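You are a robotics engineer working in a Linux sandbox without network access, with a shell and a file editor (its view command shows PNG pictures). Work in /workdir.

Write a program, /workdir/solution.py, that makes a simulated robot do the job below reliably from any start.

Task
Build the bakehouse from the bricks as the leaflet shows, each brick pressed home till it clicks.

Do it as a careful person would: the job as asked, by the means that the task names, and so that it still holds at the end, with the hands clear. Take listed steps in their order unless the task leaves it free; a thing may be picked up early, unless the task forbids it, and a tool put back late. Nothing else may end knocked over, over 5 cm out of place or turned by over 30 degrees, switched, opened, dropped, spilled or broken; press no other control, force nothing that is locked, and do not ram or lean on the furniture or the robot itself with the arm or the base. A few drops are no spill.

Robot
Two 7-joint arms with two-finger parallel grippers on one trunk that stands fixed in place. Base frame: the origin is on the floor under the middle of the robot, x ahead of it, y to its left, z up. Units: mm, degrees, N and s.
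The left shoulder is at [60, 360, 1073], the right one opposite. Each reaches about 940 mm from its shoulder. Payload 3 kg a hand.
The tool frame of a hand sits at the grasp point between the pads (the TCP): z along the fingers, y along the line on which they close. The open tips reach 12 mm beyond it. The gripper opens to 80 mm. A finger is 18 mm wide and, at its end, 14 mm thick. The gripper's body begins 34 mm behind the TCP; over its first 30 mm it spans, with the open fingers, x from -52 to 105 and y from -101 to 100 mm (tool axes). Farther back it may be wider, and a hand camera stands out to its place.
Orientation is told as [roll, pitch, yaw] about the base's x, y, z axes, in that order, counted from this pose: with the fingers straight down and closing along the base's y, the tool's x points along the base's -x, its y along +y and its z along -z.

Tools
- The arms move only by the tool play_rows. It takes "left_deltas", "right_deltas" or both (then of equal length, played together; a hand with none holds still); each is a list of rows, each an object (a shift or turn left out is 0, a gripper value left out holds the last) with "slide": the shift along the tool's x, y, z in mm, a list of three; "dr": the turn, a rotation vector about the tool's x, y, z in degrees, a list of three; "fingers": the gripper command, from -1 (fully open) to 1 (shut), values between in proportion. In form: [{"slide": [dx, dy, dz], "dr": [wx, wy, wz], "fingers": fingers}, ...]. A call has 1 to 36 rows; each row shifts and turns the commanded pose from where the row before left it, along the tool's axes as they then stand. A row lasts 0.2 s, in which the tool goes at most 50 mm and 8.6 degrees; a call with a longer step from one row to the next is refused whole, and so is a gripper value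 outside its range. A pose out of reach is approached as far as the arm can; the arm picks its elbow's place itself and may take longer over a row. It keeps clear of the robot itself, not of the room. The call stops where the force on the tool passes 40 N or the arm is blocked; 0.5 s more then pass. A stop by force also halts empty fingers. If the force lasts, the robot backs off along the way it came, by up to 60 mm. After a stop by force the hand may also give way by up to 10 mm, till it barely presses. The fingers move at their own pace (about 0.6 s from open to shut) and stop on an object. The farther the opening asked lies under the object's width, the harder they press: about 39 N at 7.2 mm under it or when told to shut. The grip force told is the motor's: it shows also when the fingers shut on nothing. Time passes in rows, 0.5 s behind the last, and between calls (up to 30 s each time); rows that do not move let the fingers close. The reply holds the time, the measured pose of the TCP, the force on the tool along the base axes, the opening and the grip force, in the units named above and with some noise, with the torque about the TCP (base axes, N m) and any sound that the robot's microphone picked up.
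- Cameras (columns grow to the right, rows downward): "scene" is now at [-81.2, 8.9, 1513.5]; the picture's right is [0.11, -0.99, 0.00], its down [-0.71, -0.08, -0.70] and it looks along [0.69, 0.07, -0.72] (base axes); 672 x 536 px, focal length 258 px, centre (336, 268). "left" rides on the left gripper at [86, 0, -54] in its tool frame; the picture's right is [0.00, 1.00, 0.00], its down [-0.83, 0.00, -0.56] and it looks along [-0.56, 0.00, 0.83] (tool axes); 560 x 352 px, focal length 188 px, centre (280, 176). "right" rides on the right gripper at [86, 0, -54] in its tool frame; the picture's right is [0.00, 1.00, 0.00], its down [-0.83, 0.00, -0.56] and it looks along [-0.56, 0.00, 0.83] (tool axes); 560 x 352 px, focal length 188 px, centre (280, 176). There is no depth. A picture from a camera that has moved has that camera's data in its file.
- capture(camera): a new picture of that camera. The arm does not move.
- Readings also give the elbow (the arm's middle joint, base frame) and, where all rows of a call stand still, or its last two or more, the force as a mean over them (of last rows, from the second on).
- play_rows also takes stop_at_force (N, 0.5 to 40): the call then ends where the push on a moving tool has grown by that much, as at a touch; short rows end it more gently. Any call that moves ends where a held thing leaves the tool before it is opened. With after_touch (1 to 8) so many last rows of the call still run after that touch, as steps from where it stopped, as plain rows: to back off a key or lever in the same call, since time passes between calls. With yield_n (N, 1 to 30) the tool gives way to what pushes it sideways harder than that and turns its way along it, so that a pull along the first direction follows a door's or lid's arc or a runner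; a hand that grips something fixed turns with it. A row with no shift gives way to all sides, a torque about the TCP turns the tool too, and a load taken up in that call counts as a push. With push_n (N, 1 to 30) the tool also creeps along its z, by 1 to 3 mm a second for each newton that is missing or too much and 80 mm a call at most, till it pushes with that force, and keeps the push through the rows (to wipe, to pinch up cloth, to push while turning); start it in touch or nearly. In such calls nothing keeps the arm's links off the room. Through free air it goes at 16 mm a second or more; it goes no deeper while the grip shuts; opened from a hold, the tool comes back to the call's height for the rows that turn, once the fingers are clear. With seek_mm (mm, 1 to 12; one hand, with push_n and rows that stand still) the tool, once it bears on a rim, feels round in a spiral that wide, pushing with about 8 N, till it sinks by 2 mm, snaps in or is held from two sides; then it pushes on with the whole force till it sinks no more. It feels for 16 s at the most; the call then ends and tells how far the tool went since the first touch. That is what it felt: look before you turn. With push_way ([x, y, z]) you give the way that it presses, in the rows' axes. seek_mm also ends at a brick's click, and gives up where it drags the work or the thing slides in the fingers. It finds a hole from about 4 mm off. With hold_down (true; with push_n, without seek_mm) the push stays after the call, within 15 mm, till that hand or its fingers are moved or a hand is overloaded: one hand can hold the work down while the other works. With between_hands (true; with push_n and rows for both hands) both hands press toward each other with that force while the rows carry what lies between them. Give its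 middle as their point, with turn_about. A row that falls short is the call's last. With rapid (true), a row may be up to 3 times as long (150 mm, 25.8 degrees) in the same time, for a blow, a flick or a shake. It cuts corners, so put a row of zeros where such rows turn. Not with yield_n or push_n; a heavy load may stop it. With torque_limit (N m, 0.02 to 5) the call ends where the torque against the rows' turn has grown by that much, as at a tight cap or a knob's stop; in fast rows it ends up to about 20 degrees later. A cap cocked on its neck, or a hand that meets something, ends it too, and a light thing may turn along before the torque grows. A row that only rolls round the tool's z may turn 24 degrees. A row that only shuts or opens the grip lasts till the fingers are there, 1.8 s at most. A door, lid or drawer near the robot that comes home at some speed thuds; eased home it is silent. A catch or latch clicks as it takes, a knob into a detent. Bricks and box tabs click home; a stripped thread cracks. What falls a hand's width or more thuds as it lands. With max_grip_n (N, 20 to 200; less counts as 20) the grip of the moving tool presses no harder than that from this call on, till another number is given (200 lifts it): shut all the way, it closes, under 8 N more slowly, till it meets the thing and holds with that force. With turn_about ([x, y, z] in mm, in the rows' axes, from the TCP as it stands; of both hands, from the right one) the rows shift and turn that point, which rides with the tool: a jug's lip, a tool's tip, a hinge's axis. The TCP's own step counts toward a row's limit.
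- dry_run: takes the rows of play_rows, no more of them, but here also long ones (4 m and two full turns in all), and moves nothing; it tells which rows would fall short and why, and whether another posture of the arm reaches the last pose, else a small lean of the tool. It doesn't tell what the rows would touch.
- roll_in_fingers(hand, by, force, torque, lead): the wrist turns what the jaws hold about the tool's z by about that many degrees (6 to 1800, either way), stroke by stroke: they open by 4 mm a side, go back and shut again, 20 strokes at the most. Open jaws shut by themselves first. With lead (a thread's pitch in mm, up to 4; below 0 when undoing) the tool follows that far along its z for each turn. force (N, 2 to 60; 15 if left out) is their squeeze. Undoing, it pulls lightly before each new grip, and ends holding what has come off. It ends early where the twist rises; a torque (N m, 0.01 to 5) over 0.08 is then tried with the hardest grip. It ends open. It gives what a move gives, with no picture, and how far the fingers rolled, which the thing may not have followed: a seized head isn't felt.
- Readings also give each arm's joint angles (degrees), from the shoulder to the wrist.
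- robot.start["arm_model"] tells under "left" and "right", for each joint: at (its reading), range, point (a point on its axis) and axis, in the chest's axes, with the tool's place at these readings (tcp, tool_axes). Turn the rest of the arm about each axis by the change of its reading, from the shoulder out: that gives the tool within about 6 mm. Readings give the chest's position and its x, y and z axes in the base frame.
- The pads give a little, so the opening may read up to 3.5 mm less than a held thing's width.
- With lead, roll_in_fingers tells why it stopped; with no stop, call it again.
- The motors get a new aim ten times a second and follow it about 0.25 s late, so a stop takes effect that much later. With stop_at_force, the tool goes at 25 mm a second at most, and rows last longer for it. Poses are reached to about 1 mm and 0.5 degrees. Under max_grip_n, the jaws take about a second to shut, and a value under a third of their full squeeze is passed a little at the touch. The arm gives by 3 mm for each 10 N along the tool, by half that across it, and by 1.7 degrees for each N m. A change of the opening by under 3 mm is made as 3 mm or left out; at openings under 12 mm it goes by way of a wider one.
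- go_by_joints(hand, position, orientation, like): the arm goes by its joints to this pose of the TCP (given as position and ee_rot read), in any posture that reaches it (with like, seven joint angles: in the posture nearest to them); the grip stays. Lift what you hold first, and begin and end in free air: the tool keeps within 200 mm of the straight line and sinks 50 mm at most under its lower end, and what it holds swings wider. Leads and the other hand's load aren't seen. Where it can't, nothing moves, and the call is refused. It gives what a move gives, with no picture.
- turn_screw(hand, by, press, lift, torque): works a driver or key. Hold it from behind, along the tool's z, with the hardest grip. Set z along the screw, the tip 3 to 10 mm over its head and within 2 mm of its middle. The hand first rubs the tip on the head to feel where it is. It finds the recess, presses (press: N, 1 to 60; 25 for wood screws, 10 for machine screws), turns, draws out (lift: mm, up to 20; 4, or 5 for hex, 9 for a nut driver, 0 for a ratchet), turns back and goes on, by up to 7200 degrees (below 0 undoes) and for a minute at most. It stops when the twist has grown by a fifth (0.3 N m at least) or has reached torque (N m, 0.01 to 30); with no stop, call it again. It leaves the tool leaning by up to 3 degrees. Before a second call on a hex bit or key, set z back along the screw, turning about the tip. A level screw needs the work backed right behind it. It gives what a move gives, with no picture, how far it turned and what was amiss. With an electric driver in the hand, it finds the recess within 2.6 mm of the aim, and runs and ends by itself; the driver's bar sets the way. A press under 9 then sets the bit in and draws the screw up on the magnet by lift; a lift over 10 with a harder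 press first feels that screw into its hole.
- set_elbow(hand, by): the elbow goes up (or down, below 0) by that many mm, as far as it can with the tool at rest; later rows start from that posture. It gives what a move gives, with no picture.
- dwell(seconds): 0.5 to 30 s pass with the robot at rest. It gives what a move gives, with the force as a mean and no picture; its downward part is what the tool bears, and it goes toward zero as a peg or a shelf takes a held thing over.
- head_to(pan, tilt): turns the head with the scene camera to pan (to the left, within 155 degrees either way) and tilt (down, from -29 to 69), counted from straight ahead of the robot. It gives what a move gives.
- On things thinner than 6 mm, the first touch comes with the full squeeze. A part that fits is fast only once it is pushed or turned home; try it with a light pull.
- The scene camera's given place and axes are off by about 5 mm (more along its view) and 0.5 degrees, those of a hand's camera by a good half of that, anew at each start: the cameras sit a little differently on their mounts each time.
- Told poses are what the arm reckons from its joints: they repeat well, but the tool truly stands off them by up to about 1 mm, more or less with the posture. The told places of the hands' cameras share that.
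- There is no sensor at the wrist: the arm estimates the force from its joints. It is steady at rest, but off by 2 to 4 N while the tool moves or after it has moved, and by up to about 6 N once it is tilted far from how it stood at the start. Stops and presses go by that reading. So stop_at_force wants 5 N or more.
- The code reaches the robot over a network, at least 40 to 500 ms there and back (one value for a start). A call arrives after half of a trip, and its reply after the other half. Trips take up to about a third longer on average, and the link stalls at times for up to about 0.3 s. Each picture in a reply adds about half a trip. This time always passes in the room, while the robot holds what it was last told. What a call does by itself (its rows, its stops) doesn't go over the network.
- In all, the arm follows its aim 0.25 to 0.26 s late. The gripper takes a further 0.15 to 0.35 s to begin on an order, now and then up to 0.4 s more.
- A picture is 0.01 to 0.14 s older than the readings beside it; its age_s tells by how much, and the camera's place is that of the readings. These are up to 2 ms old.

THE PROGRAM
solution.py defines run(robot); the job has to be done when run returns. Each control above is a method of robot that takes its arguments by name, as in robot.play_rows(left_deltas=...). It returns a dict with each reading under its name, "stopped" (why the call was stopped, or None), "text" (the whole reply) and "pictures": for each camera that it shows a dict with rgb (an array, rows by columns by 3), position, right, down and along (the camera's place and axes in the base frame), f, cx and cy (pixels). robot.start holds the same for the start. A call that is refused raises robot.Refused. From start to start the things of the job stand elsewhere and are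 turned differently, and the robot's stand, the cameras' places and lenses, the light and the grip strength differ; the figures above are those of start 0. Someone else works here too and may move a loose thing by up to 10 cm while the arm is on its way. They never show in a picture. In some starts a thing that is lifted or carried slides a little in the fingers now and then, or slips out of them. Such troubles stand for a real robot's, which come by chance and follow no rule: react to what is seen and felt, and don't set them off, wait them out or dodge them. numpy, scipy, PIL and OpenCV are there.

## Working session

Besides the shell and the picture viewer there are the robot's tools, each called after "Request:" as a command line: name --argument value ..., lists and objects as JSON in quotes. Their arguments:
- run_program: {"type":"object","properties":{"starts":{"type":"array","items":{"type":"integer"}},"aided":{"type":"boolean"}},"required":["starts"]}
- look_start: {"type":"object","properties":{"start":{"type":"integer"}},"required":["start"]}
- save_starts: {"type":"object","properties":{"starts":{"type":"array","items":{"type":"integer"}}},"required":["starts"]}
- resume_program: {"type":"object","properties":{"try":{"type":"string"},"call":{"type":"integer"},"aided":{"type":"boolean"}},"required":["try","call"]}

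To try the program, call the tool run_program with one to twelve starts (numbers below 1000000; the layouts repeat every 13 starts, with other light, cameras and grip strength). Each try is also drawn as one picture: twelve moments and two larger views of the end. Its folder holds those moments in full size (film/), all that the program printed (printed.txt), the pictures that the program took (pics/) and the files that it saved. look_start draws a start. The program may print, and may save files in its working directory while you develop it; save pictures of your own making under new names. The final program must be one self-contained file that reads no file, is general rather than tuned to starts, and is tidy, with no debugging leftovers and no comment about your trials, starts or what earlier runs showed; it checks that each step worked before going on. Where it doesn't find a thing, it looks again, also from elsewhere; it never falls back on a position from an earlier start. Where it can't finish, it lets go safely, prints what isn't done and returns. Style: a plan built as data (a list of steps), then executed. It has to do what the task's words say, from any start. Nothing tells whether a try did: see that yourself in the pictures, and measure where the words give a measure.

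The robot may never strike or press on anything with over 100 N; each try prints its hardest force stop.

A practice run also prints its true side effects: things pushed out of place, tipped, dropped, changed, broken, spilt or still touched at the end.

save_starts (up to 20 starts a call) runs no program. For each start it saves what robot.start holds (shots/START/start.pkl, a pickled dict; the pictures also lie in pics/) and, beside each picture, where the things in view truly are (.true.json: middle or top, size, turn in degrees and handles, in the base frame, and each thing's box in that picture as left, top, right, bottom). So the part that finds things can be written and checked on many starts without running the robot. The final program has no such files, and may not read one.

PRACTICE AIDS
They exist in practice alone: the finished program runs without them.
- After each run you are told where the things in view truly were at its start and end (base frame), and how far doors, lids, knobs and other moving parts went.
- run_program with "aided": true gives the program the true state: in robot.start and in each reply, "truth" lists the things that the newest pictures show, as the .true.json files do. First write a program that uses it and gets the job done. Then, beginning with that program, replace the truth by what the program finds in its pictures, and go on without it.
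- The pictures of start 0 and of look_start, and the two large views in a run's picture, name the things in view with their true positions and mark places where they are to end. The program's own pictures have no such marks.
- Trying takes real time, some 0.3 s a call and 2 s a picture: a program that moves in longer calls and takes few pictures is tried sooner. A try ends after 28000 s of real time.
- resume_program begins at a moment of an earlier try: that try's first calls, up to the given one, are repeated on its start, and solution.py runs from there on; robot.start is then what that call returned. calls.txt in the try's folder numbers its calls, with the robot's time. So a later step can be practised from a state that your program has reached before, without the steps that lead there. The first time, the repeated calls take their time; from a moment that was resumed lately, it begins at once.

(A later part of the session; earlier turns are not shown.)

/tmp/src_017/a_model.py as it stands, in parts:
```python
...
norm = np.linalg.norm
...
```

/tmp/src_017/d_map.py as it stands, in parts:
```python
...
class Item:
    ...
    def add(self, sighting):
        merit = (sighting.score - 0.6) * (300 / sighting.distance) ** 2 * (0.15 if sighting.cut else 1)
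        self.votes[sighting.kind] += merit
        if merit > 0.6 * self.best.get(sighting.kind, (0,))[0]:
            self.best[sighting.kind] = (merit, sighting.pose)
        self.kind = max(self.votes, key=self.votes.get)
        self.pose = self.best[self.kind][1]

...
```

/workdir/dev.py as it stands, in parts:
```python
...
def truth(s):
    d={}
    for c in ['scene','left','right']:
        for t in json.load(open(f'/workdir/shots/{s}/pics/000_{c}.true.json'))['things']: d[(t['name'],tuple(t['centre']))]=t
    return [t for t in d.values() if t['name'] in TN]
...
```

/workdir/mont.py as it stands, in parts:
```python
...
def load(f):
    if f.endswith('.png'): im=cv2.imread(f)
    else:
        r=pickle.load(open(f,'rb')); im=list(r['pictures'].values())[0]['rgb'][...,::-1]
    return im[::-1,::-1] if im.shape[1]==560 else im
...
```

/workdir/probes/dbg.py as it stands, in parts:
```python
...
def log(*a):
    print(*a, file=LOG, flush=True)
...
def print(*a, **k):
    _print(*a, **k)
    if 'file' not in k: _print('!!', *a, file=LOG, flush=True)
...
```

```bash
cd /workdir && cat > t25.py <<'E'
import pickle,numpy as np,collections,cv2
rows=pickle.load(open('/tmp/rows24.pkl','rb'))
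np.set_printoptions(precision=2,suppress=True,linewidth=170)
seen=set();R=[]
for r in rows:
    key=(r['f'].split('/')[1],r['kind'],round(r['dist']/2),round(r['elev']))
    if key not in seen: seen.add(key);R.append(r)
def feat(r):
    L=r['logs'].astype(float)-r['g'];a=L[:,0]-L[:,1]-.09;b=L[:,2]-L[:,1]-.13;s=np.hypot(a,b);v=s>=np.median(s)
    lin=s*np.exp(L.mean(1))
    return dict(sat85=np.percentile(s,85),sat50=np.median(s),hue=np.degrees(np.median(np.arctan2(-b[v],a[v]))),lin50=np.median(lin),lin85=np.percentile(lin,85),R85=np.percentile(L[:,0],85),L85=np.percentile(L.mean(1),85),L15=np.percentile(L.mean(1),15))
F=[feat(r) for r in R]
for f in F[0]:
    print(f)
    for c in ('white','grey','black','brown','red','orange','yellow'):
        print(f'   {c:7s}',np.percentile([x[f] for x,r in zip(F,R) if r['colour']==c],(0,0.5,2,10,50,90,98,99.5,100)))
cols={'white':(0,180,0),'grey':(255,0,0),'black':(0,0,0),'brown':(0,70,130),'red':(0,0,255),'orange':(0,150,255),'yellow':(0,220,220)}
im=np.full((700,1400,3),255,np.uint8)
for x,r in zip(F,R):
    cv2.circle(im,(int(np.clip(x['hue']+30,0,135)*5),int(690-x['sat85']*330)),1,cols[r['colour']],-1)
    cv2.circle(im,(700+int(np.clip(x['sat85'],0,2)*340),int(690-x['lin50']*600)),1,cols[r['colour']],-1)
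cv2.imwrite('pics/a.png',im)
E
python t25.py
```

```text
sat85
   white   [0.02 0.02 0.03 0.04 0.08 0.13 0.17 0.3  1.94]
   grey    [0.02 0.02 0.03 0.05 0.08 0.15 0.18 0.23 1.69]
   black   [0.04 0.07 0.11 0.16 0.23 0.35 0.56 0.64 0.68]
   brown   [0.24 0.27 0.31 0.45 0.79 0.92 0.98 1.04 1.1 ]
   red     [0.84 0.94 1.07 1.46 1.93 2.16 2.25 2.3  2.38]
   orange  [0.55 0.62 0.71 0.9  1.58 1.97 2.02 2.06 2.08]
   yellow  [1.06 1.32 1.44 1.69 2.08 2.34 2.48 2.55 2.6 ]
sat50
   white   [0.01 0.01 0.01 0.02 0.05 0.08 0.1  0.11 0.14]
   grey    [0.01 0.01 0.01 0.02 0.03 0.06 0.11 0.14 0.17]
   black   [0.02 0.03 0.04 0.08 0.12 0.16 0.25 0.39 0.46]
   brown   [0.15 0.16 0.18 0.26 0.64 0.76 0.81 0.87 0.91]
   red     [0.29 0.49 0.72 0.97 1.59 1.91 2.02 2.07 2.25]
   orange  [0.42 0.46 0.54 0.65 1.27 1.63 1.73 1.81 1.85]
   yellow  [0.62 0.63 0.73 1.18 1.66 1.96 2.11 2.14 2.17]
hue
   white   [-165.43 -153.63 -102.62  -20.92   28.55   80.31  105.33  143.94  167.7 ]
   grey    [-136.56  -79.56  -75.83  -69.44  -50.7    96.73  109.41  115.06  118.17]
   black   [-77.6  -77.24 -72.92 -66.1  -22.56  72.41  82.99  91.76 102.09]
   brown   [-2.88  4.99 10.05 17.94 41.42 49.28 51.03 51.83 53.35]
   red     [-18.34 -10.15  -4.68  -1.7    3.48   8.06   9.21  10.58  11.29]
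   orange  [27.28 27.46 34.04 41.32 55.97 64.8  66.13 66.83 66.97]
   yellow  [58.68 64.14 67.05 71.45 78.99 82.   83.4  84.21 84.57]
lin50
   white   [0.02 0.02 0.03 0.03 0.06 0.12 0.19 0.24 0.29]
   grey    [0.01 0.01 0.01 0.02 0.03 0.05 0.06 0.06 0.07]
   black   [0.01 0.01 0.01 0.02 0.03 0.04 0.05 0.13 0.15]
   brown   [0.09 0.12 0.13 0.15 0.23 0.29 0.34 0.36 0.4 ]
   red     [0.27 0.33 0.39 0.51 0.74 0.92 1.06 1.17 1.28]
   orange  [0.35 0.38 0.44 0.59 0.84 1.07 1.22 1.25 1.25]
   yellow  [0.33 0.41 0.49 0.72 1.15 1.6  1.84 2.04 2.07]
lin85
   white   [0.03 0.03 0.05 0.06 0.09 0.15 0.24 0.3  0.77]
   grey    [0.02 0.03 0.03 0.04 0.05 0.07 0.08 0.12 0.47]
   black   [0.02 0.02 0.03 0.03 0.04 0.06 0.17 0.21 0.23]
   brown   [0.13 0.14 0.16 0.19 0.29 0.35 0.4  0.44 0.55]
   red     [0.37 0.44 0.52 0.73 0.86 1.03 1.16 1.23 1.31]
   orange  [0.47 0.48 0.54 0.7  1.   1.19 1.32 1.39 1.43]
   yellow  [0.47 0.66 0.77 1.14 1.45 1.86 2.1  2.2  2.44]
R85
   white   [-0.31 -0.06  0.11  0.45  0.65  0.83  1.    1.17  1.29]
   grey    [-0.83 -0.68 -0.39  0.09  0.22  0.4   0.61  0.68  0.75]
   black   [-2.07 -2.06 -1.96 -1.53 -1.12 -0.4   0.08  0.16  0.25]
   brown   [-1.2  -1.05 -0.46 -0.37 -0.17  0.21  0.39  0.46  0.49]
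   red     [-0.41 -0.22 -0.01  0.39  0.56  0.73  0.84  0.92  0.95]
   orange  [0.42 0.42 0.44 0.48 0.6  0.75 0.82 0.87 0.95]
   yellow  [-0.25  0.11  0.37  0.48  0.63  0.83  0.94  1.08  1.14]
L85
   white   [-0.38 -0.12  0.05  0.42  0.63  0.8   0.97  1.11  1.25]
   grey    [-0.86 -0.72 -0.4   0.07  0.2   0.39  0.6   0.67  0.72]
   black   [-2.08 -2.06 -1.95 -1.58 -1.18 -0.43  0.05  0.12  0.22]
   brown   [-1.76 -1.59 -1.01 -0.86 -0.56  0.07  0.23  0.34  0.4 ]
   red     [-1.54 -1.45 -1.21 -0.75 -0.38  0.17  0.39  0.49  0.65]
   orange  [-0.35 -0.34 -0.32 -0.25 -0.09  0.25  0.35  0.44  0.54]
   yellow  [-1.17 -0.76 -0.54 -0.2  -0.    0.31  0.54  0.65  0.66]
L15
   white   [-1.95 -1.51 -0.64 -0.48 -0.05  0.53  0.69  0.79  0.98]
   grey    [-1.59 -1.36 -1.25 -1.05 -0.56 -0.21  0.12  0.21  0.28]
   black   [-2.7  -2.55 -2.48 -2.39 -2.15 -1.49 -0.9  -0.81 -0.25]
   brown   [-2.28 -2.19 -2.14 -2.   -1.54 -0.9  -0.47 -0.35 -0.17]
   red     [-2.09 -1.98 -1.93 -1.77 -1.4  -0.72 -0.41 -0.26 -0.12]
   orange  [-1.74 -1.72 -1.66 -1.32 -0.74 -0.19  0.06  0.1   0.11]
   yellow  [-1.65 -1.57 -1.46 -1.31 -0.84 -0.43 -0.24 -0.12  0.03]
```

View /workdir/pics/a.png

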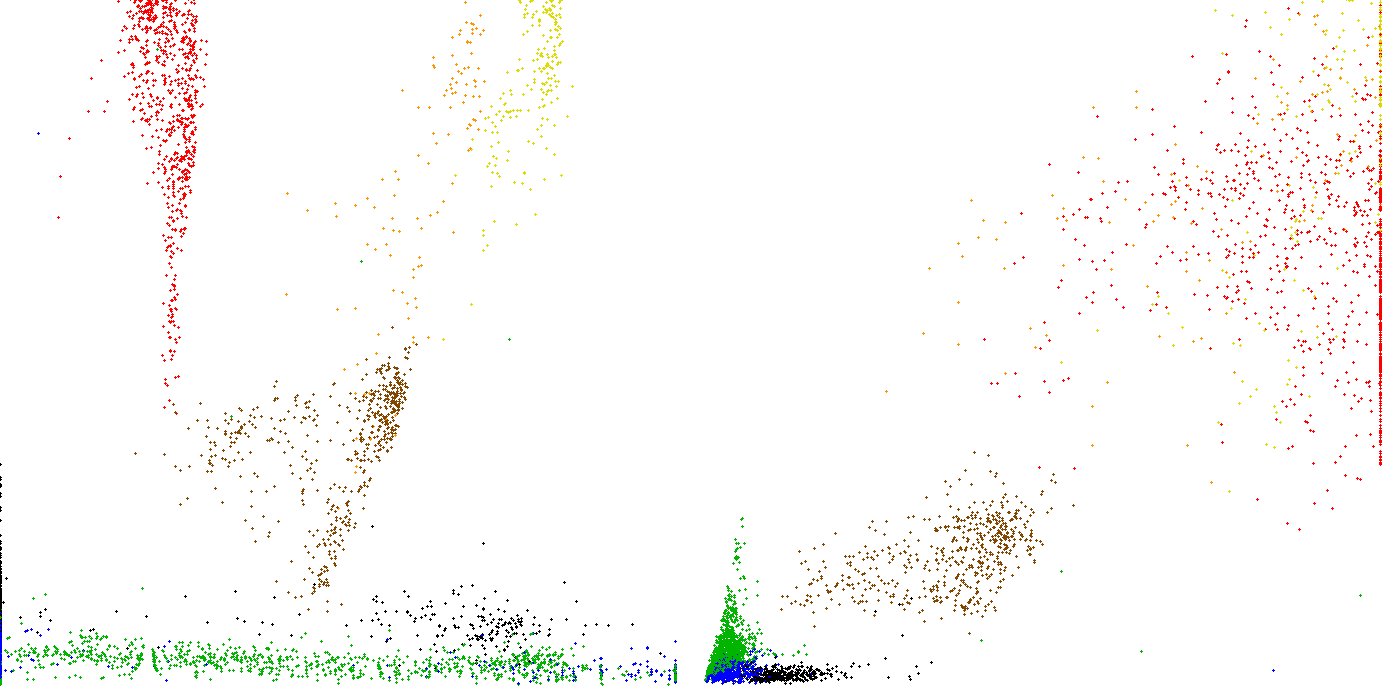

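```bash
cd /workdir && for s in 0 3 8 10; do echo "=== $s"; grep -n -A9 "PERFORM Drag" runs/024_start$s/log.txt | grep -v "green base" | cut -c1-230 | grep -B2 -A3 -E "^[0-9]+-!!" | head -50; done; grep -h "PERFORM" runs/024_*/log.txt | awk '{print $2,$(NF>0?0:0)}' | grep -oE "(Drag|Carry) .* tilt [0-9]+" | sed -E 's/ (left|right) (green)?.* tilt/ \2 tilt/' | sort | uniq -c
```

```text
=== 0
500:PERFORM Drag right red slope [ 903.92 -138.23 -146.26] tilt 45 [-60.   0.   0.]
501-   play c563 r 9 {'stop_at_force': 7} at [ 921.5 -131.   794.4] off [ 20.82   0.58 -11.63   0.37   1.5    0.51] F [-3.2, 3.6, 2.1] w 0.0 stopped in row 8 (right hand): the arm was blocked (forearm on somethi 
502-!! Trying again, since the fingers didn't come to rest on the red slope.
503-  look v101 c566 right at [ 882.3 -140.9  914.7] -165 t 1228.5 cpu 101 J [3, 55, 16, 72, -27, 21, -165]
504-MAP 739.85 [('brown brick', [803.0, 329.0], 1.0), ('black brick', [711.0, -326.0], 0.74), ('white round brick', [670.0, 133.0], 1.0), ('red slope', [904.0, -138.0], 1.0), ('yellow slope', [598.0, -375.0], 1.0)]
505-STATE c566 built 9 next red slope
--
512:PERFORM Drag right red slope [ 904.18 -138.19 -146.15] tilt 45 [-60.   0.   0.]
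513-   play c574 r 9 {'stop_at_force': 7} at [ 922.1 -131.3  789.5] off [17.59  0.98 -7.94  0.17  1.1   0.52] F [-4.6, 3.6, 2.6] w 0.0 stopped in row 9 (right hand): the arm was blocked (forearm on somethi ['heard: pop, pop, pop']
514-!! Trying again, since the fingers didn't come to rest on the red slope.
515-  look v105 c577 right at [ 883.7 -140.9  915.3] -165 t 1250.3 cpu 105 J [2, 55, 17, 72, -28, 21, -164] TILTED [('white two-by-six arch ', [631.0, -198.0, 779.0], 2), ('white two-by-two brick', [627.0, -229.0, 799.0], 2), ('wh
516-MAP 739.85 [('brown brick', [803.0, 329.0], 1.0), ('black brick', [711.0, -326.0], 0.74), ('white round brick', [670.0, 133.0], 1.0), ('red slope', [904.0, -138.0], 1.0), ('yellow slope', [598.0, -375.0], 1.0)]
517- PRESS right [-16.   16.  106.3]
--
538:PERFORM Drag right red slope [ 904.25 -138.07 -146.41] tilt 45 [-60.   0.   0.]
539-   play c599 r 9 {'stop_at_force': 7} at [ 918.9 -130.8  781.2] off [ 9.41  0.31 -4.38  0.24  0.7   0.06] F [-5.0, 3.5, 2.5] w 0.0  
540-!! Trying again, since the right hand didn't get all the way down.
541-   play c600 r 2  at [ 915.5 -130.8  811. ] off [-9.67 -0.18  4.7  -0.12 -0.7  -0.28] F [-3.7, 3.0, 1.4] w 0.0  
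542-  look v109 c603 right at [ 880.3 -141.4  915. ] -165 t 1305.1 cpu 110 J [0, 55, 20, 72, -33, 21, -161]
543-MAP 739.85 [('brown brick', [803.0, 329.0], 1.0), ('black brick', [718.0, -328.0], 0.76), ('white round brick', [670.0, 133.0], 1.0), ('red slope', [904.0, -138.0], 1.0), ('yellow slope', [598.0, -375.0], 1.0)]
--
552-   play c611 r 25  at [ 846.2 -137.6  823.6] off [-15.95  -0.58  -9.41   2.85  27.3  -85.99] F [-2.2, 1.5, 0.8] w 40.0  ['right hand out of reach, approached as far as the arm can: row 12 (row 12: the arm is stretched; short b
553-   play c612 r 12  at [ 844.6 -138.3  822.8] off [-14.08  -0.28  -9.09   2.59  26.98 -84.51] F [-1.2, 2.2, 0.6] w 40.0  ['right hand out of reach, approached as far as the arm can: row 1 (row 1: the arm is stretched; short by 
554-!! Trying again, since the right hand didn't get where it was sent.
555-   play c613 r 1 {'max_grip_n': 20} at [ 844.8 -138.3  823.4] off [ 0.28 -0.18 -0.54  0.    0.   -0.  ] F [-1.2, 1.7, 1.6] w 40.0  
556-   play c614 r 1 {'max_grip_n': 200} at [ 844.8 -138.3  823.3] off [ 0.24 -0.18 -0.45  0.    0.   -0.  ] F [-1.3, 1.7, 1.5] w 48.0  
--
=== 3
269:PERFORM Drag right red slope [ 924.79 -285.07  -96.62] tilt 35 [-95.26 -55.     0.  ]
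270-   play c266 r 8 {'stop_at_force': 7} at [ 927.  -271.1  775.3] off [ 2.57 -0.84 -2.65 -0.02  0.1   0.31] F [-0.6, -1.2, 4.8] w 0.0  
271-!! Trying again, since the fingers didn't come to rest on the red slope.
272-   play c267 r 2  at [ 926.4 -270.9  811.9] off [-2.46 -0.12  2.43 -0.04 -0.1  -0.08] F [2.9, -0.2, -0.6] w 0.0  
273-  look v059 c270 right at [ 887.5 -275.2  914.5] -174 t 523.0 cpu 69 J [-4, 50, 11, 80, -20, 16, -168]
274-MAP 739.85 [('white brick', [1009.0, -160.0], 1.0), ('red slope', [851.0, -243.0], 0.98), ('black brick', [650.0, -339.0], 1.0), ('brown brick', [612.0, 202.0], 0.68), ('white round brick', [583.0, -1.0], 0.99), ('red slope', 
--
278:PERFORM Drag right red slope [ 925.66 -282.1    84.7 ] tilt 35 [-95.26 -55.     0.  ]
279-   play c274 r 9 {'stop_at_force': 7} at [ 925.  -295.2  772.1] off [ 0.71 -0.2  -0.05  0.44 -0.1   0.09] F [3.0, -1.1, 3.9] w 0.0  
280-!! Trying again, since the fingers didn't come to rest on the red slope.
281-  look v061 c277 right at [ 884.1 -298.7  913.7] -176 t 536.4 cpu 72 J [-4, 49, 10, 82, -19, 15, -168]
282-MAP 739.85 [('white brick', [1009.0, -160.0], 1.0), ('red slope', [851.0, -243.0], 0.98), ('black brick', [650.0, -339.0], 1.0), ('brown brick', [612.0, 202.0], 0.68), ('white round brick', [583.0, -1.0], 0.99), ('red slope', 
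283-STATE c277 built 8 next red slope
--
286:PERFORM Drag right red slope [ 925.32 -287.14  -95.76] tilt 35 [-95.26 -55.     0.  ]
287-   play c281 r 8 {'stop_at_force': 7} at [ 927.3 -273.6  776.3] off [ 3.17 -0.37 -3.46  0.18  0.4   0.03] F [2.1, -0.1, 5.1] w 0.0  
288-!! Trying again, since the right hand didn't get all the way down.
289-   play c282 r 2  at [ 926.8 -274.2  812.2] off [-2.73  0.66  3.09 -0.1  -0.4   0.  ] F [2.8, 0.4, -1.4] w 0.0  
290-  look v063 c285 right at [ 887.3 -277.4  915.2] -175 t 550.9 cpu 76 J [-4, 50, 11, 80, -19, 16, -168]
291-MAP 739.85 [('white brick', [1009.0, -160.0], 1.0), ('red slope', [851.0, -243.0], 0.98), ('black brick', [650.0, -339.0], 1.0), ('brown brick', [612.0, 202.0], 0.68), ('white round brick', [583.0, -1.0], 0.99), ('red slope', 
--
295:PERFORM Drag right red slope [ 925.12 -284.69  -96.12] tilt 35 [-95.26 -55.     0.  ]
296-   play c289 r 9 {'stop_at_force': 7} at [ 927.2 -271.6  775.5] off [ 2.76  0.06 -2.77 -0.23  0.2  -0.1 ] F [1.0, -1.0, 4.9] w 0.0  
297-!! Trying again, since the fingers didn't come to rest on the red slope.
298-   play c290 r 2  at [ 926.6 -272.4  811.3] off [-2.84  0.84  3.14 -0.1  -0.2  -0.  ] F [2.5, 1.1, -0.9] w 0.0  
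299-  look v065 c293 right at [ 887.  -276.1  915.9] -174 t 566.1 cpu 78 J [-4, 50, 11, 80, -19, 16, -168]
300-MAP 739.85 [('white brick', [1009.0, -160.0], 1.0), ('red slope', [851.0, -243.0], 0.98), ('black brick', [650.0, -339.0], 1.0), ('brown brick', [612.0, 202.0], 0.68), ('white round brick', [583.0, -1.0], 0.99), ('red slope', 
=== 8
394-   play c440 l 23  at [798.6  25.  823.1] off [-8.32 -0.94 -8.59  0.09 26.54 67.57] F [-0.7, -1.7, -2.4] w 40.0  ['left hand out of reach, approached as far as the arm can: row 12 (row 12: the arm is stretched; short by 1.0 mm
395-   play c441 l 10  at [797.3  25.3 823.2] off [-7.4  -1.84 -8.94  0.43 26.16 66.13] F [0.0, -0.5, -1.5] w 40.0  ['left hand out of reach, approached as far as the arm can: row 1 (row 1: the arm is stretched; short by 1.0 mm an
396-!! Trying again, since the left hand didn't get where it was sent.
397-   play c442 l 1 {'max_grip_n': 20} at [797.4  25.3 823.3] off [ 0.08  0.09 -0.08 -0.02  0.    0.1 ] F [0.1, -0.6, -1.5] w 40.0  
398-   play c443 l 1 {'max_grip_n': 200} at [797.4  25.3 823.3] off [ 0.08  0.09 -0.08 -0.02  0.    0.1 ] F [0.2, -0.5, -1.5] w 48.1  
=== 10
    137 Carry PERFORM Carry  tilt 0
     42 Carry PERFORM Carry  tilt 15
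      3 Carry PERFORM Carry  tilt 25
      2 Carry PERFORM Carry  tilt 35
      1 Carry PERFORM Carry  tilt 45
      1 Drag PERFORM Drag  tilt 0
      6 Drag PERFORM Drag  tilt 35
      7 Drag PERFORM Drag  tilt 45
      8 Drag PERFORM Drag green tilt 0
      1 Drag PERFORM Drag green tilt 15
      2 Drag PERFORM Drag green tilt 25
      1 Drag PERFORM Drag green tilt 35
```

```bash
cd /workdir && sed -n 488,502p runs/024_start0/log.txt | cut -c1-420; echo; sed -n 543,600p runs/024_start0/log.txt | cut -c1-330; sed -n 386,395p runs/024_start8/log.txt | cut -c1-600; grep -h "PERFORM.*tilt [234]" runs/024_*/log.txt | cut -c1-120 | sort | uniq
```

```text
   bear c549 r 8  at [ 628.  -237.2  829.6] off [ 0.32 -0.06 -0.5  -0.12  0.14  0.09] F [0.0, 1.4, 0.3] w 31.0  
  PUSHED gap 4.2 clicked False red slope tool off home [ 0.14 -0.33 -4.2  -0.2  -0.    0.13]
  settled [-0.07  0.02  0.   -0.    0.1  -0.03]
   bear c554 r 9  at [ 627.7 -235.7  826.2] off [-0.94 -1.51 -7.57  0.26 -0.04  0.09] F [-2.0, 0.9, 16.1] w 31.0  
   bear c555 r 5  at [ 627.9 -236.   825.3] off [ -1.11  -3.36 -12.78   0.26  -0.04   0.19] F [-1.7, 0.8, 24.1] w 31.0  ['heard: click']
   bear c556 r 8  at [ 628.2 -235.8  825.4] off [-0.36  0.   -0.46 -0.04 -0.04  0.19] F [-0.3, 2.5, 0.4] w 31.0  
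  PUSHED gap -0.0 clicked True red slope tool off home [-1.27 -0.37  0.    0.1  -0.1   0.13]
   play c557 r 1 {'max_grip_n': 20} at [ 628.2 -235.8  825.4] off [-0.36  0.   -0.46 -0.04 -0.04  0.19] F [-0.5, 2.6, 0.1] w 31.2  
   play c558 r 1 {'max_grip_n': 20} at [ 628.2 -235.8  825.4] off [-0.36  0.   -0.46 -0.04 -0.04  0.19] F [-0.5, 2.6, 0.0] w 41.2  
STATE c559 built 9 next red slope
  look v100 c561 right at [ 879.1 -134.5  817.2] -175 t 1217.7 cpu 99 J [20, 66, -11, 70, -29, 1, -136]
  examine red slope -> red slope [ 903.92 -138.23  745.48   -0.     -0.   -146.26] 0.45 | red two-by-three sloped br [905.0, -138.0, 752.0] -146.0
PERFORM Drag right red slope [ 903.92 -138.23 -146.26] tilt 45 [-60.   0.   0.]
   play c563 r 9 {'stop_at_force': 7} at [ 921.5 -131.   794.4] off [ 20.82   0.58 -11.63   0.37   1.5    0.51] F [-3.2, 3.6, 2.1] w 0.0 stopped in row 8 (right hand): the arm was blocked (forearm on somethi 
!! Trying again, since the fingers didn't come to rest on the red slope.

MAP 739.85 [('brown brick', [803.0, 329.0], 1.0), ('black brick', [718.0, -328.0], 0.76), ('white round brick', [670.0, 133.0], 1.0), ('red slope', [904.0, -138.0], 1.0), ('yellow slope', [598.0, -375.0], 1.0)]
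STATE c603 built 9 next red slope
  look v110 c605 right at [ 876.9 -132.6  817.4] -176 t 1309.3 cpu 111 J [18, 65, -9, 69, -43, 3, -124]
  examine red slope -> red slope [ 903.   -138.23  746.06   -0.     -0.   -146.29] 0.45 | red two-by-three sloped br [904.0, -139.0, 752.0] -146.0
PERFORM Drag right red slope [ 903.   -138.23 -146.29] tilt 45 [-60.   0.   0.]
   play c607 r 9 {'stop_at_force': 7} at [ 914.6 -130.5  778.3] off [ 5.23 -0.32 -4.45  0.18  0.1  -0.28] F [-4.1, 2.1, 1.6] w 0.0 stopped in row 9 (right hand): the force on the tool changed by as muc 
   play c608 r 13 {'push_n': 7} at [ 855.2 -130.9  778. ] off [0.19 0.44 0.62 0.02 0.1  0.28] F [-1.7, 2.4, 7.2] w 0.0  
   play c609 r 2  at [ 853.6 -130.6  820.4] off [-2.76  0.03  1.34  0.03 -0.2   0.07] F [-2.7, 4.3, -0.3] w 0.0  
STATE c610 built 9 next red slope
   play c611 r 25  at [ 846.2 -137.6  823.6] off [-15.95  -0.58  -9.41   2.85  27.3  -85.99] F [-2.2, 1.5, 0.8] w 40.0  ['right hand out of reach, approached as far as the arm can: row 12 (row 12: the arm is stretched; short by 0.0 mm and 7.0 degrees)']
   play c612 r 12  at [ 844.6 -138.3  822.8] off [-14.08  -0.28  -9.09   2.59  26.98 -84.51] F [-1.2, 2.2, 0.6] w 40.0  ['right hand out of reach, approached as far as the arm can: row 1 (row 1: the arm is stretched; short by 1.0 mm and 6.0 degrees)']
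!! Trying again, since the right hand didn't get where it was sent.
   play c613 r 1 {'max_grip_n': 20} at [ 844.8 -138.3  823.4] off [ 0.28 -0.18 -0.54  0.    0.   -0.  ] F [-1.2, 1.7, 1.6] w 40.0  
   play c614 r 1 {'max_grip_n': 200} at [ 844.8 -138.3  823.3] off [ 0.24 -0.18 -0.45  0.    0.   -0.  ] F [-1.3, 1.7, 1.5] w 48.0  
  look v111 c617 right at [ 800.2 -150.7  915.8] -164 t 1335.1 cpu 113 J [3, 40, 12, 98, -29, 8, -159]
  look v112 c619 right at [ 644.8 -184.4  940.5] -163 t 1338.3 cpu 113 J [8, 16, 3, 134, -35, -5, -151]
  measure green base plate [ 598.27 -227.04  741.08   -0.54    0.05   86.81] 0.61
  measure green base plate [ 598.58 -227.6   740.52   -0.54    0.13  -92.89] 0.82
MAP 739.85 [('brown brick', [803.0, 329.0], 1.0), ('black brick', [718.0, -328.0], 0.76), ('white round brick', [670.0, 133.0], 1.0), ('red slope', [844.0, -139.0], 1.0), ('yellow slope', [598.0, -375.0], 1.0)]
STATE c619 built 9 next red slope
  look v113 c621 right at [ 593.7 -378.1  835.9] 51 t 1349.2 cpu 117 J [27, 24, -27, 130, 21, 31, -68]
  examine yellow slope -> yellow slope [ 596.77 -378.12  746.1     0.      0.     36.27] 0.36 | yellow two-by-two sloped b [600.0, -375.0, 752.0] 35.0
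PERFORM Drag right yellow slope [ 596.77 -378.12   36.27] tilt 0 [ -0. -40.   0.]
   play c623 r 9 {'stop_at_force': 7} at [ 592.8 -381.5  775.6] off [-0.   -0.39 -6.85 -0.1   0.1  -0.13] F [-1.4, 3.0, -1.6] w 0.0 stopped in row 7 (right hand): the force on the tool changed by as muc 
   play c624 r 9 {'push_n': 7} at [ 593.7 -420.8  775.7] off [-1.11 -0.27 -0.1   0.2  -0.4  -0.1 ] F [-0.7, 3.0, 7.1] w 0.0  
   play c625 r 2  at [ 592.5 -421.6  816.8] off [ 0.26  0.17  3.8   0.1  -0.2  -0.1 ] F [-1.8, 1.1, 0.2] w 0.0  
STATE c626 built 9 next red slope
  look v114 c628 right at [ 835.9 -143.4  811. ] 34 t 1365.8 cpu 119 J [26, 62, -17, 66, 29, 41, -34]
  examine red slope -> red slope [ 843.33 -139.53  742.27   -0.     -0.   -145.7 ] 0.43 | red two-by-three sloped br [845.0, -138.0, 752.0] -146.0
PERFORM Carry right red slope [ 843.33 -139.53 -145.7 ] tilt 15 [ 780.  -180.  -175.7]
   play c630 r 9 {'stop_at_force': 7} at [ 847.1 -137.   757.6] off [-0.61 -0.04 -0.19 -0.03  0.   -0.09] F [-2.9, 0.7, 1.4] w 40.0  
   play c631 r 1 {'max_grip_n': 200} at [ 847.2 -136.9  757.6] off [-0.75 -0.01 -0.16 -0.03 -0.1  -0.09] F [-3.0, 0.7, 1.2] w 30.8  
  look v115 c633 right at [ 847.  -137.3  792.8] 34 t 1374.7 cpu 119 J [26, 68, -18, 59, 30, 43, -33]
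  load [-3.83  0.13  0.    0.   -0.   -0.18] 0.59
  look v116 c635 right at [ 780.9 -179.8  787.6] 4 t 1378.3 cpu 120 J [37, 55, -26, 88, 35, 29, -10]
   play c636 r 10 {'stop_at_force': 7} at [ 781.3 -179.3  757.7] off [-0.9   0.46 -1.42  0.12 -0.1   0.08] F [-2.0, 1.6, 3.0] w 30.8  
   play c637 r 1 {'max_grip_n': 20} at [ 781.3 -179.4  757.7] off [-0.89  0.36 -1.42  0.02 -0.    0.08] F [-1.8, 1.6, 3.6] w 31.1  
   play c638 r 1 {'max_grip_n': 20} at [ 781.1 -179.4  756.7] off [-0.44  0.38 -0.5   0.02 -0.    0.08] F [-1.9, 3.1, 1.2] w 41.0  
STATE c639 built 9 next red slope
  look v117 c641 right at [ 783.5 -179.4  811.3] -176 t 1392.6 cpu 120 J [11, 54, 4, 74, -4, 52, -168]
  examine red slope -> red slope [ 781.68 -178.91  744.23   -0.     -0.   -175.59] 0.52 | red two-by-three sloped br [779.0, -180.0, 752.0] -176.0
PERFORM Carry right red slope [ 781.68 -178.91 -175.59] tilt 0 step
   play c643 r 10 {'stop_at_force': 7} at [ 785.9 -178.4  755.5] off [ 0.25 -0.18 -0.15 -0.1   0.   -0.19] F [1.0, 2.8, 2.7] w 41.0  
   play c644 r 1 {'max_grip_n': 200} at [ 785.8 -178.4  755.5] off [ 0.15 -0.19 -0.15 -0.1   0.   -0.19] F [1.2, 2.9, 2.8] w 31.0  
  look v118 c646 right at [ 785.9 -178.7  789.5] -175 t 1401.9 cpu 121 J [11, 57, 5, 72, -5, 51, -168]
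  load [ 4.22 -0.31  0.   -0.    0.   -0.08] 0.55
  look v119 c648 right at [ 583.2 -209.3  857.2] 87 t 1407.2 cpu 121 J [30, 20, -14, 129, 8, 32, -77]
  measure green base plate [ 596.38 -227.98  742.82    0.2     0.05   86.69] 0.51
  load [ 4.2  -0.27 -0.    0.    0.    0.06] 0.6
  seat: part off [ 2.58 -1.49 31.27 -0.3   0.2   0.67]
   play c650 r 8 {'stop_at_force': 7} at [ 581.8 -209.5  845.3] off [ -0.85  -0.12 -11.9    0.     0.2   -0.07] F [-1.9, 3.1, 0.0] w 31.0 stopped in row 5 (right hand): the force on the tool changed by as muc 
!! Trying again, since the red slope met something on its way down.
  look v120 c653 right at [ 646.2 -192.1  914.9] -164 t 1418.8 cpu 123 J [17, 20, -8, 132, -45, -9, -139] TILTED [('red two-by-three slope', [643.0, -193.0, 908.0], 35)]
  look v121 c655 right at [ 787.9 -183.9  786.2] 154 t 1423.4 cpu 124 J [4, 59, 13, 71, -14, 51, -134]
   play c656 r 10 {'stop_at_force': 7} at [ 787.1 -184.5  755.8] off [-0.    0.71 -1.8   0.2  -0.1  -0.25] F [-1.7, 0.5, 1.8] w 31.0 stopped in row 10 (right hand): the force on the tool changed by as mu 
   play c657 r 1 {'max_grip_n': 20} at [ 787.2 -184.5  755.8] off [ 0.09 -0.04 -0.    0.   -0.   -0.  ] F [-1.6, 0.5, 1.7] w 31.2  
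   play c658 r 1 {'max_grip_n': 20} at [ 787.2 -184.5  755.8] off [ 0.09 -0.04 -0.    0.   -0.   -0.  ] F [-1.8, 0.4, 1.4] w 41.2  
   play c660 r 1 {'max_grip_n': 20} at [ 787.4 -184.4  800.5] off [ 0.23 -0.22  0.3  -0.    0.   -0.  ] F [-1.8, 1.0, 0.1] w 41.2  
  look v105 c429 right at [ 690.1 -444.   916. ] 172 t 991.1 cpu 100 J [-5, 22, -1, 130, 7, -7, -185]
  look v106 c431 right at [ 690.3 -274.7  914.5] -172 t 994.5 cpu 101 J [10, 22, -2, 130, 1, -7, -181]
  look v107 c433 right at [ 693.  -104.4  913.3] -158 t 998.2 cpu 101 J [24, 27, -1, 120, 3, -3, -183]
PERFORM Drag left black brick [880.79  39.45  34.1 ] tilt 45 [-77.27 -20.71   0.  ]
   play c436 l 9 {'stop_at_force': 7} at [880.9  38.7 778.3] off [ 5.88  0.72 -5.53  0.02  0.1   0.28] F [-1.1, 0.3, -1.4] w 0.0 stopped in row 8 (left hand): the force on the tool changed by as much 
   play c437 l 17 {'push_n': 7} at [804.2  17.8 778. ] off [ 0.21  0.08  0.64 -0.16  0.4  -0.14] F [1.3, -0.8, 6.7] w 0.0  
   play c438 l 2  at [802.6  18.1 816.8] off [-5.33  0.12  3.86 -0.26 -0.1  -0.14] F [-2.1, 0.5, -2.4] w 0.0  
STATE c439 built 10 next black brick
   play c440 l 23  at [798.6  25.  823.1] off [-8.32 -0.94 -8.59  0.09 26.54 67.57] F [-0.7, -1.7, -2.4] w 40.0  ['left hand out of reach, approached as far as the arm can: row 12 (row 12: the arm is stretched; short by 1.0 mm and 3.0 degrees)']
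   play c441 l 10  at [797.3  25.3 823.2] off [-7.4  -1.84 -8.94  0.43 26.16 66.13] F [0.0, -0.5, -1.5] w 40.0  ['left hand out of reach, approached as far as the arm can: row 1 (row 1: the arm is stretched; short by 1.0 mm and 5.0 degrees)']
PERFORM Carry left long brown plate [910.27 169.09 -27.03] tilt 35 [ 795.    300.   -177.03]
PERFORM Carry left white brick [915.96 299.1   -6.03] tilt 25 [660.    90.   173.97]
PERFORM Carry right black brick [ 923.06 -195.58  -17.7 ] tilt 45 [ 795.  -240.   162.3]
PERFORM Carry right black brick [866.52 -77.14 -16.55] tilt 35 [ 765.   -135.    133.45]
PERFORM Carry right grey brick [843.73 -18.84  -2.83] tilt 25 [735.   -45.   177.17]
PERFORM Carry right yellow slope [ 895.79 -491.39  133.33] tilt 25 [ 795.   -480.    133.33]
PERFORM Drag left black brick [880.79  39.45  34.1 ] tilt 45 [-77.27 -20.71   0.  ]
PERFORM Drag left green base plate [828.42  21.32  -2.26] tilt 25 [-140. -160.    0.]
PERFORM Drag left green base plate [870.46 118.58 -57.06] tilt 25 [-160. -100.    0.]
PERFORM Drag right black brick [886.12 -44.44 -16.55] tilt 45 [-20.   -34.64   0.  ]
PERFORM Drag right green base plate [842.61 -20.62 -46.38] tilt 35 [-100.  -20.    0.]
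PERFORM Drag right red slope [ 903.   -138.23 -146.29] tilt 45 [-60.   0.   0.]
PERFORM Drag right red slope [ 903.92 -138.23 -146.26] tilt 45 [-60.   0.   0.]
PERFORM Drag right red slope [ 904.18 -138.19 -146.15] tilt 45 [-60.   0.   0.]
PERFORM Drag right red slope [ 904.25 -138.07 -146.41] tilt 45 [-60.   0.   0.]
PERFORM Drag right red slope [ 924.79 -285.07  -96.62] tilt 35 [-95.26 -55.     0.  ]
PERFORM Drag right red slope [ 925.12 -284.69  -96.12] tilt 35 [-95.26 -55.     0.  ]
PERFORM Drag right red slope [ 925.32 -287.14  -95.76] tilt 35 [-95.26 -55.     0.  ]
PERFORM Drag right red slope [ 925.44 -284.71  -96.41] tilt 35 [-95.26 -55.     0.  ]
PERFORM Drag right red slope [ 925.66 -282.1    84.7 ] tilt 35 [-95.26 -55.     0.  ]
PERFORM Drag right white arch [ 889.03 -132.83  -74.71] tilt 35 [-106.25  -28.47    0.  ]
PERFORM Drag right yellow slope [ 933.77 -491.7   132.89] tilt 45 [-40.   0.   0.]
```

```bash
cd /workdir && python - <<'E'
from dev import *
for s in range(0,53):
    ts=truth(s)
    far=[]
    for t in ts:
        c=np.array(t['centre'][:2]); d=min(norm(c-(60,360)),norm(c-(60,-360)))
        if d>800: far.append((round(d),t['name'][:22],c.tolist(),t['yaw']))
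    b=[t for t in ts if 'base' in t['name']][0]
    if s<27: print(s,'base',b['centre'][:2],b['yaw'],sorted(far,reverse=True))
E
```

```text
0 base [746.0, -206.0] 83.0 [(874, 'red two-by-three slope', [905.0, -138.0], -146.0)]
1 base [782.0, -127.0] 109.0 [(858, 'white two-by-two brick', [916.0, 300.0], 174.0), (812, 'grey two-by-two brick', [868.0, -437.0], 93.0)]
2 base [749.0, -118.0] 90.0 [(871, 'brown two-by-eight bui', [910.0, 169.0], 153.0), (859, 'white two-by-six arch ', [888.0, -133.0], -75.0), (832, 'grey two-by-two brick', [887.0, -268.0], 36.0)]
3 base [715.0, 6.0] -6.0 [(884, 'yellow two-by-two slop', [934.0, -492.0], 133.0), (868, 'red two-by-three slope', [925.0, -285.0], -97.0), (838, 'red two-by-two brick', [877.0, -172.0], -152.0), (804, 'red two-by-three slope', [855.0, -241.0], 144.0)]
4 base [829.0, 22.0] 178.0 [(840, 'green base plate', [829.0, 22.0], 178.0), (823, 'brown two-by-eight bui', [883.0, 362.0], -31.0)]
5 base [780.0, 56.0] 99.0 [(860, 'red two-by-two brick', [885.0, -116.0], 146.0)]
6 base [842.0, -20.0] -46.0 [(853, 'green base plate', [842.0, -20.0], -46.0)]
7 base [800.0, 67.0] 8.0 [(878, 'black two-by-two brick', [923.0, -196.0], -108.0), (804, 'brown two-by-two brick', [862.0, 304.0], 170.0)]
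8 base [820.0, 190.0] -174.0 [(880, 'black two-by-two brick', [879.0, 39.0], -58.0), (855, 'grey two-by-two brick', [844.0, -19.0], -93.0), (828, 'white round brick', [887.0, 390.0], -136.0)]
9 base [629.0, -289.0] -90.0 [(849, 'white two-by-six arch ', [831.0, 5.0], 52.0), (806, 'yellow two-by-two slop', [861.0, -451.0], -35.0)]
10 base [797.0, 141.0] -26.0 [(884, 'black two-by-two brick', [886.0, -44.0], 74.0), (820, 'grey two-by-two brick', [813.0, -36.0], -142.0)]
11 base [800.0, -92.0] 136.0 []
12 base [871.0, 118.0] 123.0 [(846, 'white two-by-six arch ', [848.0, -53.0], 24.0), (846, 'green base plate', [871.0, 118.0], 123.0)]
13 base [746.0, -206.0] 83.0 [(874, 'red two-by-three slope', [905.0, -138.0], -146.0)]
14 base [782.0, -127.0] 109.0 [(858, 'white two-by-two brick', [916.0, 300.0], 174.0), (812, 'grey two-by-two brick', [868.0, -437.0], 93.0)]
15 base [749.0, -118.0] 90.0 [(871, 'brown two-by-eight bui', [910.0, 169.0], 153.0), (859, 'white two-by-six arch ', [888.0, -133.0], -75.0), (832, 'grey two-by-two brick', [887.0, -268.0], 36.0)]
16 base [715.0, 6.0] -6.0 [(884, 'yellow two-by-two slop', [934.0, -492.0], 133.0), (868, 'red two-by-three slope', [925.0, -285.0], -97.0), (838, 'red two-by-two brick', [877.0, -172.0], -152.0), (804, 'red two-by-three slope', [855.0, -241.0], 144.0)]
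17 base [829.0, 22.0] 178.0 [(840, 'green base plate', [829.0, 22.0], 178.0), (823, 'brown two-by-eight bui', [883.0, 362.0], -31.0)]
18 base [780.0, 56.0] 99.0 [(860, 'red two-by-two brick', [885.0, -116.0], 146.0)]
19 base [842.0, -20.0] -46.0 [(853, 'green base plate', [842.0, -20.0], -46.0)]
20 base [800.0, 67.0] 8.0 [(878, 'black two-by-two brick', [923.0, -196.0], -108.0), (804, 'brown two-by-two brick', [862.0, 304.0], 170.0)]
21 base [820.0, 190.0] -174.0 [(880, 'black two-by-two brick', [879.0, 39.0], -58.0), (855, 'grey two-by-two brick', [844.0, -19.0], -93.0), (828, 'white round brick', [887.0, 390.0], -136.0)]
22 base [629.0, -289.0] -90.0 [(849, 'white two-by-six arch ', [831.0, 5.0], 52.0), (806, 'yellow two-by-two slop', [861.0, -451.0], -35.0)]
23 base [797.0, 141.0] -26.0 [(884, 'black two-by-two brick', [886.0, -44.0], 74.0), (820, 'grey two-by-two brick', [813.0, -36.0], -142.0)]
24 base [800.0, -92.0] 136.0 []
25 base [871.0, 118.0] 123.0 [(846, 'white two-by-six arch ', [848.0, -53.0], 24.0), (846, 'green base plate', [871.0, 118.0], 123.0)]
26 base [746.0, -206.0] 83.0 [(874, 'red two-by-three slope', [905.0, -138.0], -146.0)]
```

```bash
cd /workdir && cat > t26.py <<'E'
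import re,glob,sys,numpy as np,collections
np.set_printoptions(precision=1,suppress=True,linewidth=200)
D=collections.defaultdict(list);S=collections.defaultdict(list)
for f in sorted(glob.glob(f'runs/{sys.argv[1]}_*/log.txt')):
    for l in open(f):
        m=re.match(r'  look v(\d+) c\d+ (\w+) at \[.*?\] (\S+)',l)
        if m: n,side,head=m[1],m[2],float(m[3])
        m=re.match(r'  examine .* -> (.*?) \[(.*?)\] (\S+) \| (.*?) \[(.*?)\] (\S+)',l)
        if m:
            p=np.array(m[2].split(),float);t=np.array(m[5].split(','),float)
            e=p[:2]-t[:2];c,s=np.cos(np.radians(head)),np.sin(np.radians(head))
            r=(e@(c,s),e@(-s,c),p[2]-740,float(m[3]))
            D[m[1]].append(r);S[f.split('/')[1],side].append((m[1],n,r))
for k,v in D.items(): v=np.array(v);print(f'{k:20s}',len(v),'med',np.median(v,0),'p10',np.percentile(v,10,0),'p90',np.percentile(v,90,0))
for k,v in S.items(): print(k,' '.join(f"{a.split()[0][:2]}{a.split()[-1][:2]}:{r[2]:.1f}" for a,n,r in v[:26]))
E
python t26.py 024
```

```text
yellow slope         16 med [ 0.1 -0.   0.5  0.3] p10 [-1.9 -0.6 -0.6  0.3] p90 [0.4 0.4 2.6 0.4]
grey brick           41 med [-0.4  0.1  0.1  0.4] p10 [-1.8 -0.5 -1.   0.3] p90 [0.5 0.7 3.6 0.6]
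orange plate         13 med [-0.2 -0.1 -0.4  0.3] p10 [-1.1 -0.7 -1.3  0.3] p90 [0.8 0.3 1.3 0.3]
black brick          17 med [ 0.7 -0.4 -0.9  0.3] p10 [-0.  -0.8 -2.6  0.3] p90 [1.2 0.1 0.1 0.5]
white arch           14 med [ 0.4 -0.2 -0.8  0.3] p10 [-1.  -0.8 -1.   0.3] p90 [1.4 0.3 1.2 0.4]
white brick          31 med [-0.  -0.  -0.2  0.3] p10 [-1.1 -0.7 -1.   0.2] p90 [0.8 0.6 1.  0.3]
long brown plate     13 med [ 0.7  0.1 -0.7  0.4] p10 [-0.4 -0.5 -1.3  0.3] p90 [ 1.3  0.5 -0.3  0.5]
red brick            12 med [ 0.8  0.1 -0.3  0.3] p10 [-1.4 -0.4 -1.   0.3] p90 [1.4 0.7 1.3 0.4]
red slope            43 med [-0.2  0.   0.4  0.4] p10 [-1.3 -0.8 -0.9  0.3] p90 [1.2 0.5 5.4 0.5]
brown brick          12 med [ 0.6 -0.  -1.6  0.3] p10 [ 0.  -0.6 -2.8  0.3] p90 [ 1.8  0.5 -0.7  0.4]
white round brick    9 med [ 0.5  0.1 -0.4  0.3] p10 [-0.1 -0.6 -1.7  0.2] p90 [1.4 0.9 0.3 0.3]
('024_start0', 'right') yesl:2.9 grbr:3.1 blbr:2.7 grbr:2.5 whar:2.7 whbr:3.1 rebr:2.2 resl:2.6 resl:5.5 resl:16.5 resl:6.1 resl:5.2 resl:4.8 resl:6.1 yesl:6.1 resl:2.3 resl:4.2 resl:2.9 resl:3.6 resl:3.1
('024_start0', 'left') orpl:-0.9 grbr:-1.1 whbr:-0.2 lopl:-0.6
('024_start1', 'right') orpl:1.3 grbr:0.1 grbr:1.0 whar:0.7 whbr:0.0 whbr:0.3 lopl:0.8 rebr:-0.2 resl:0.1 resl:0.5 blbr:-0.7 brbr:-0.4 whbr:-1.4 yesl:0.8
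('024_start1', 'left') whar:-0.8 whbr:-0.2 lopl:-1.2
('024_start10', 'left') resl:-0.5 brbr:-1.6 orpl:0.6 whbr:0.5 lopl:-0.4 resl:-0.4
('024_start10', 'right') whbr:1.0 grbr:1.4 grbr:5.6 whar:1.4 whbr:1.0 rebr:0.9 resl:0.4 blbr:0.8 grbr:9.3 grbr:0.9 grbr:3.6 grbr:3.6 grbr:3.2 grbr:3.1 grbr:6.8
('024_start11', 'right') grbr:0.4
('024_start11', 'left') whbr:-0.2 orpl:1.8 grbr:-0.6 whbr:-0.3 whbr:-0.2 whbr:-0.4 whbr:-0.1
('024_start12', 'left') blbr:-2.7 resl:-1.3 orpl:-1.4 grbr:-1.5 whbr:-1.0 lopl:-1.4 resl:-1.6 blbr:-3.0 brbr:-2.4 whbr:-1.9
('024_start12', 'right') grbr:-1.2 whar:-0.9 whar:-0.2 whbr:-0.8 rebr:-0.2 resl:-1.3 yesl:-0.5
('024_start2', 'right') yesl:-0.6 grbr:-0.5 blbr:-1.1 blbr:-0.7 blbr:-0.9 grbr:-0.6 whar:-1.0 whar:-0.7 whbr:-1.0 whbr:-1.1 rebr:-1.7 rebr:-0.8 resl:-0.7 resl:-0.6 resl:-1.0 blbr:-2.1 yesl:-0.8
('024_start2', 'left') orpl:-1.5 lopl:-0.9 lopl:-0.8 brbr:-2.8 whbr:-1.5
('024_start3', 'right') grbr:-0.1 grbr:0.1 grbr:-0.0 whbr:-0.1 rebr:-0.1 resl:2.3 resl:3.5 resl:10.9 resl:2.5 resl:0.2 resl:-0.2 resl:0.0 blbr:-2.0 brbr:-1.1 yesl:0.9 yesl:0.5 yesl:0.1
('024_start3', 'left') orpl:-0.1 whar:0.4 whbr:0.7 lopl:-0.7 whbr:1.7
('024_start4', 'right') resl:1.0 grbr:1.5 resl:0.9 brbr:-0.6 rebr:1.4 grbr:1.6 grbr:1.6 whbr:1.7 resl:1.1 resl:1.4 blbr:-1.5 brbr:-0.9 yesl:2.3 yesl:1.8
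('024_start4', 'left') orpl:-1.0 orpl:-0.6 whar:-0.9 whbr:0.1 lopl:-0.4 lopl:-0.2 rebr:-1.1 whbr:-0.3
('024_start5', 'right') resl:-1.3 whbr:-0.2 blbr:-0.6 whbr:-1.5 blbr:-0.4 grbr:0.1 grbr:-0.4 grbr:0.3 grbr:0.2 grbr:-1.0 grbr:-0.8 grbr:-0.7
('024_start5', 'left') resl:0.4 orpl:1.2
('024_start6', 'right') grbr:-0.0 orpl:-0.4 grbr:-0.7 grbr:-0.4 whbr:-0.4 rebr:-0.6 resl:-0.5 resl:-0.3 blbr:-1.5 brbr:-1.0 yesl:-0.2
('024_start6', 'left') whar:-0.8 whbr:-1.4 lopl:-0.7 brbr:-2.7 whbr:-1.7
('024_start7', 'left') whar:-1.2 orpl:1.1 whar:-0.9 whbr:-0.2 lopl:-1.3 brbr:-1.5 whbr:-0.4 yesl:1.4
('024_start7', 'right') resl:-0.4 grbr:-0.2 whbr:-1.0 whbr:-0.6 grbr:-0.4 whbr:-0.5 rebr:-0.8 resl:-0.7 resl:-0.6 blbr:-0.9 blbr:-0.5
('024_start8', 'left') brbr:-2.8 grbr:-0.9 whar:-0.8 whbr:-0.5 whbr:-0.4 lopl:-1.4 resl:-0.9 grbr:-5.0 blbr:-2.5 brbr:-2.7 whbr:-0.1 yesl:-0.6
('024_start8', 'right') orpl:-0.5 grbr:0.4 whbr:6.8 rebr:-0.4 resl:-0.1 yesl:0.5 yesl:-0.1
```

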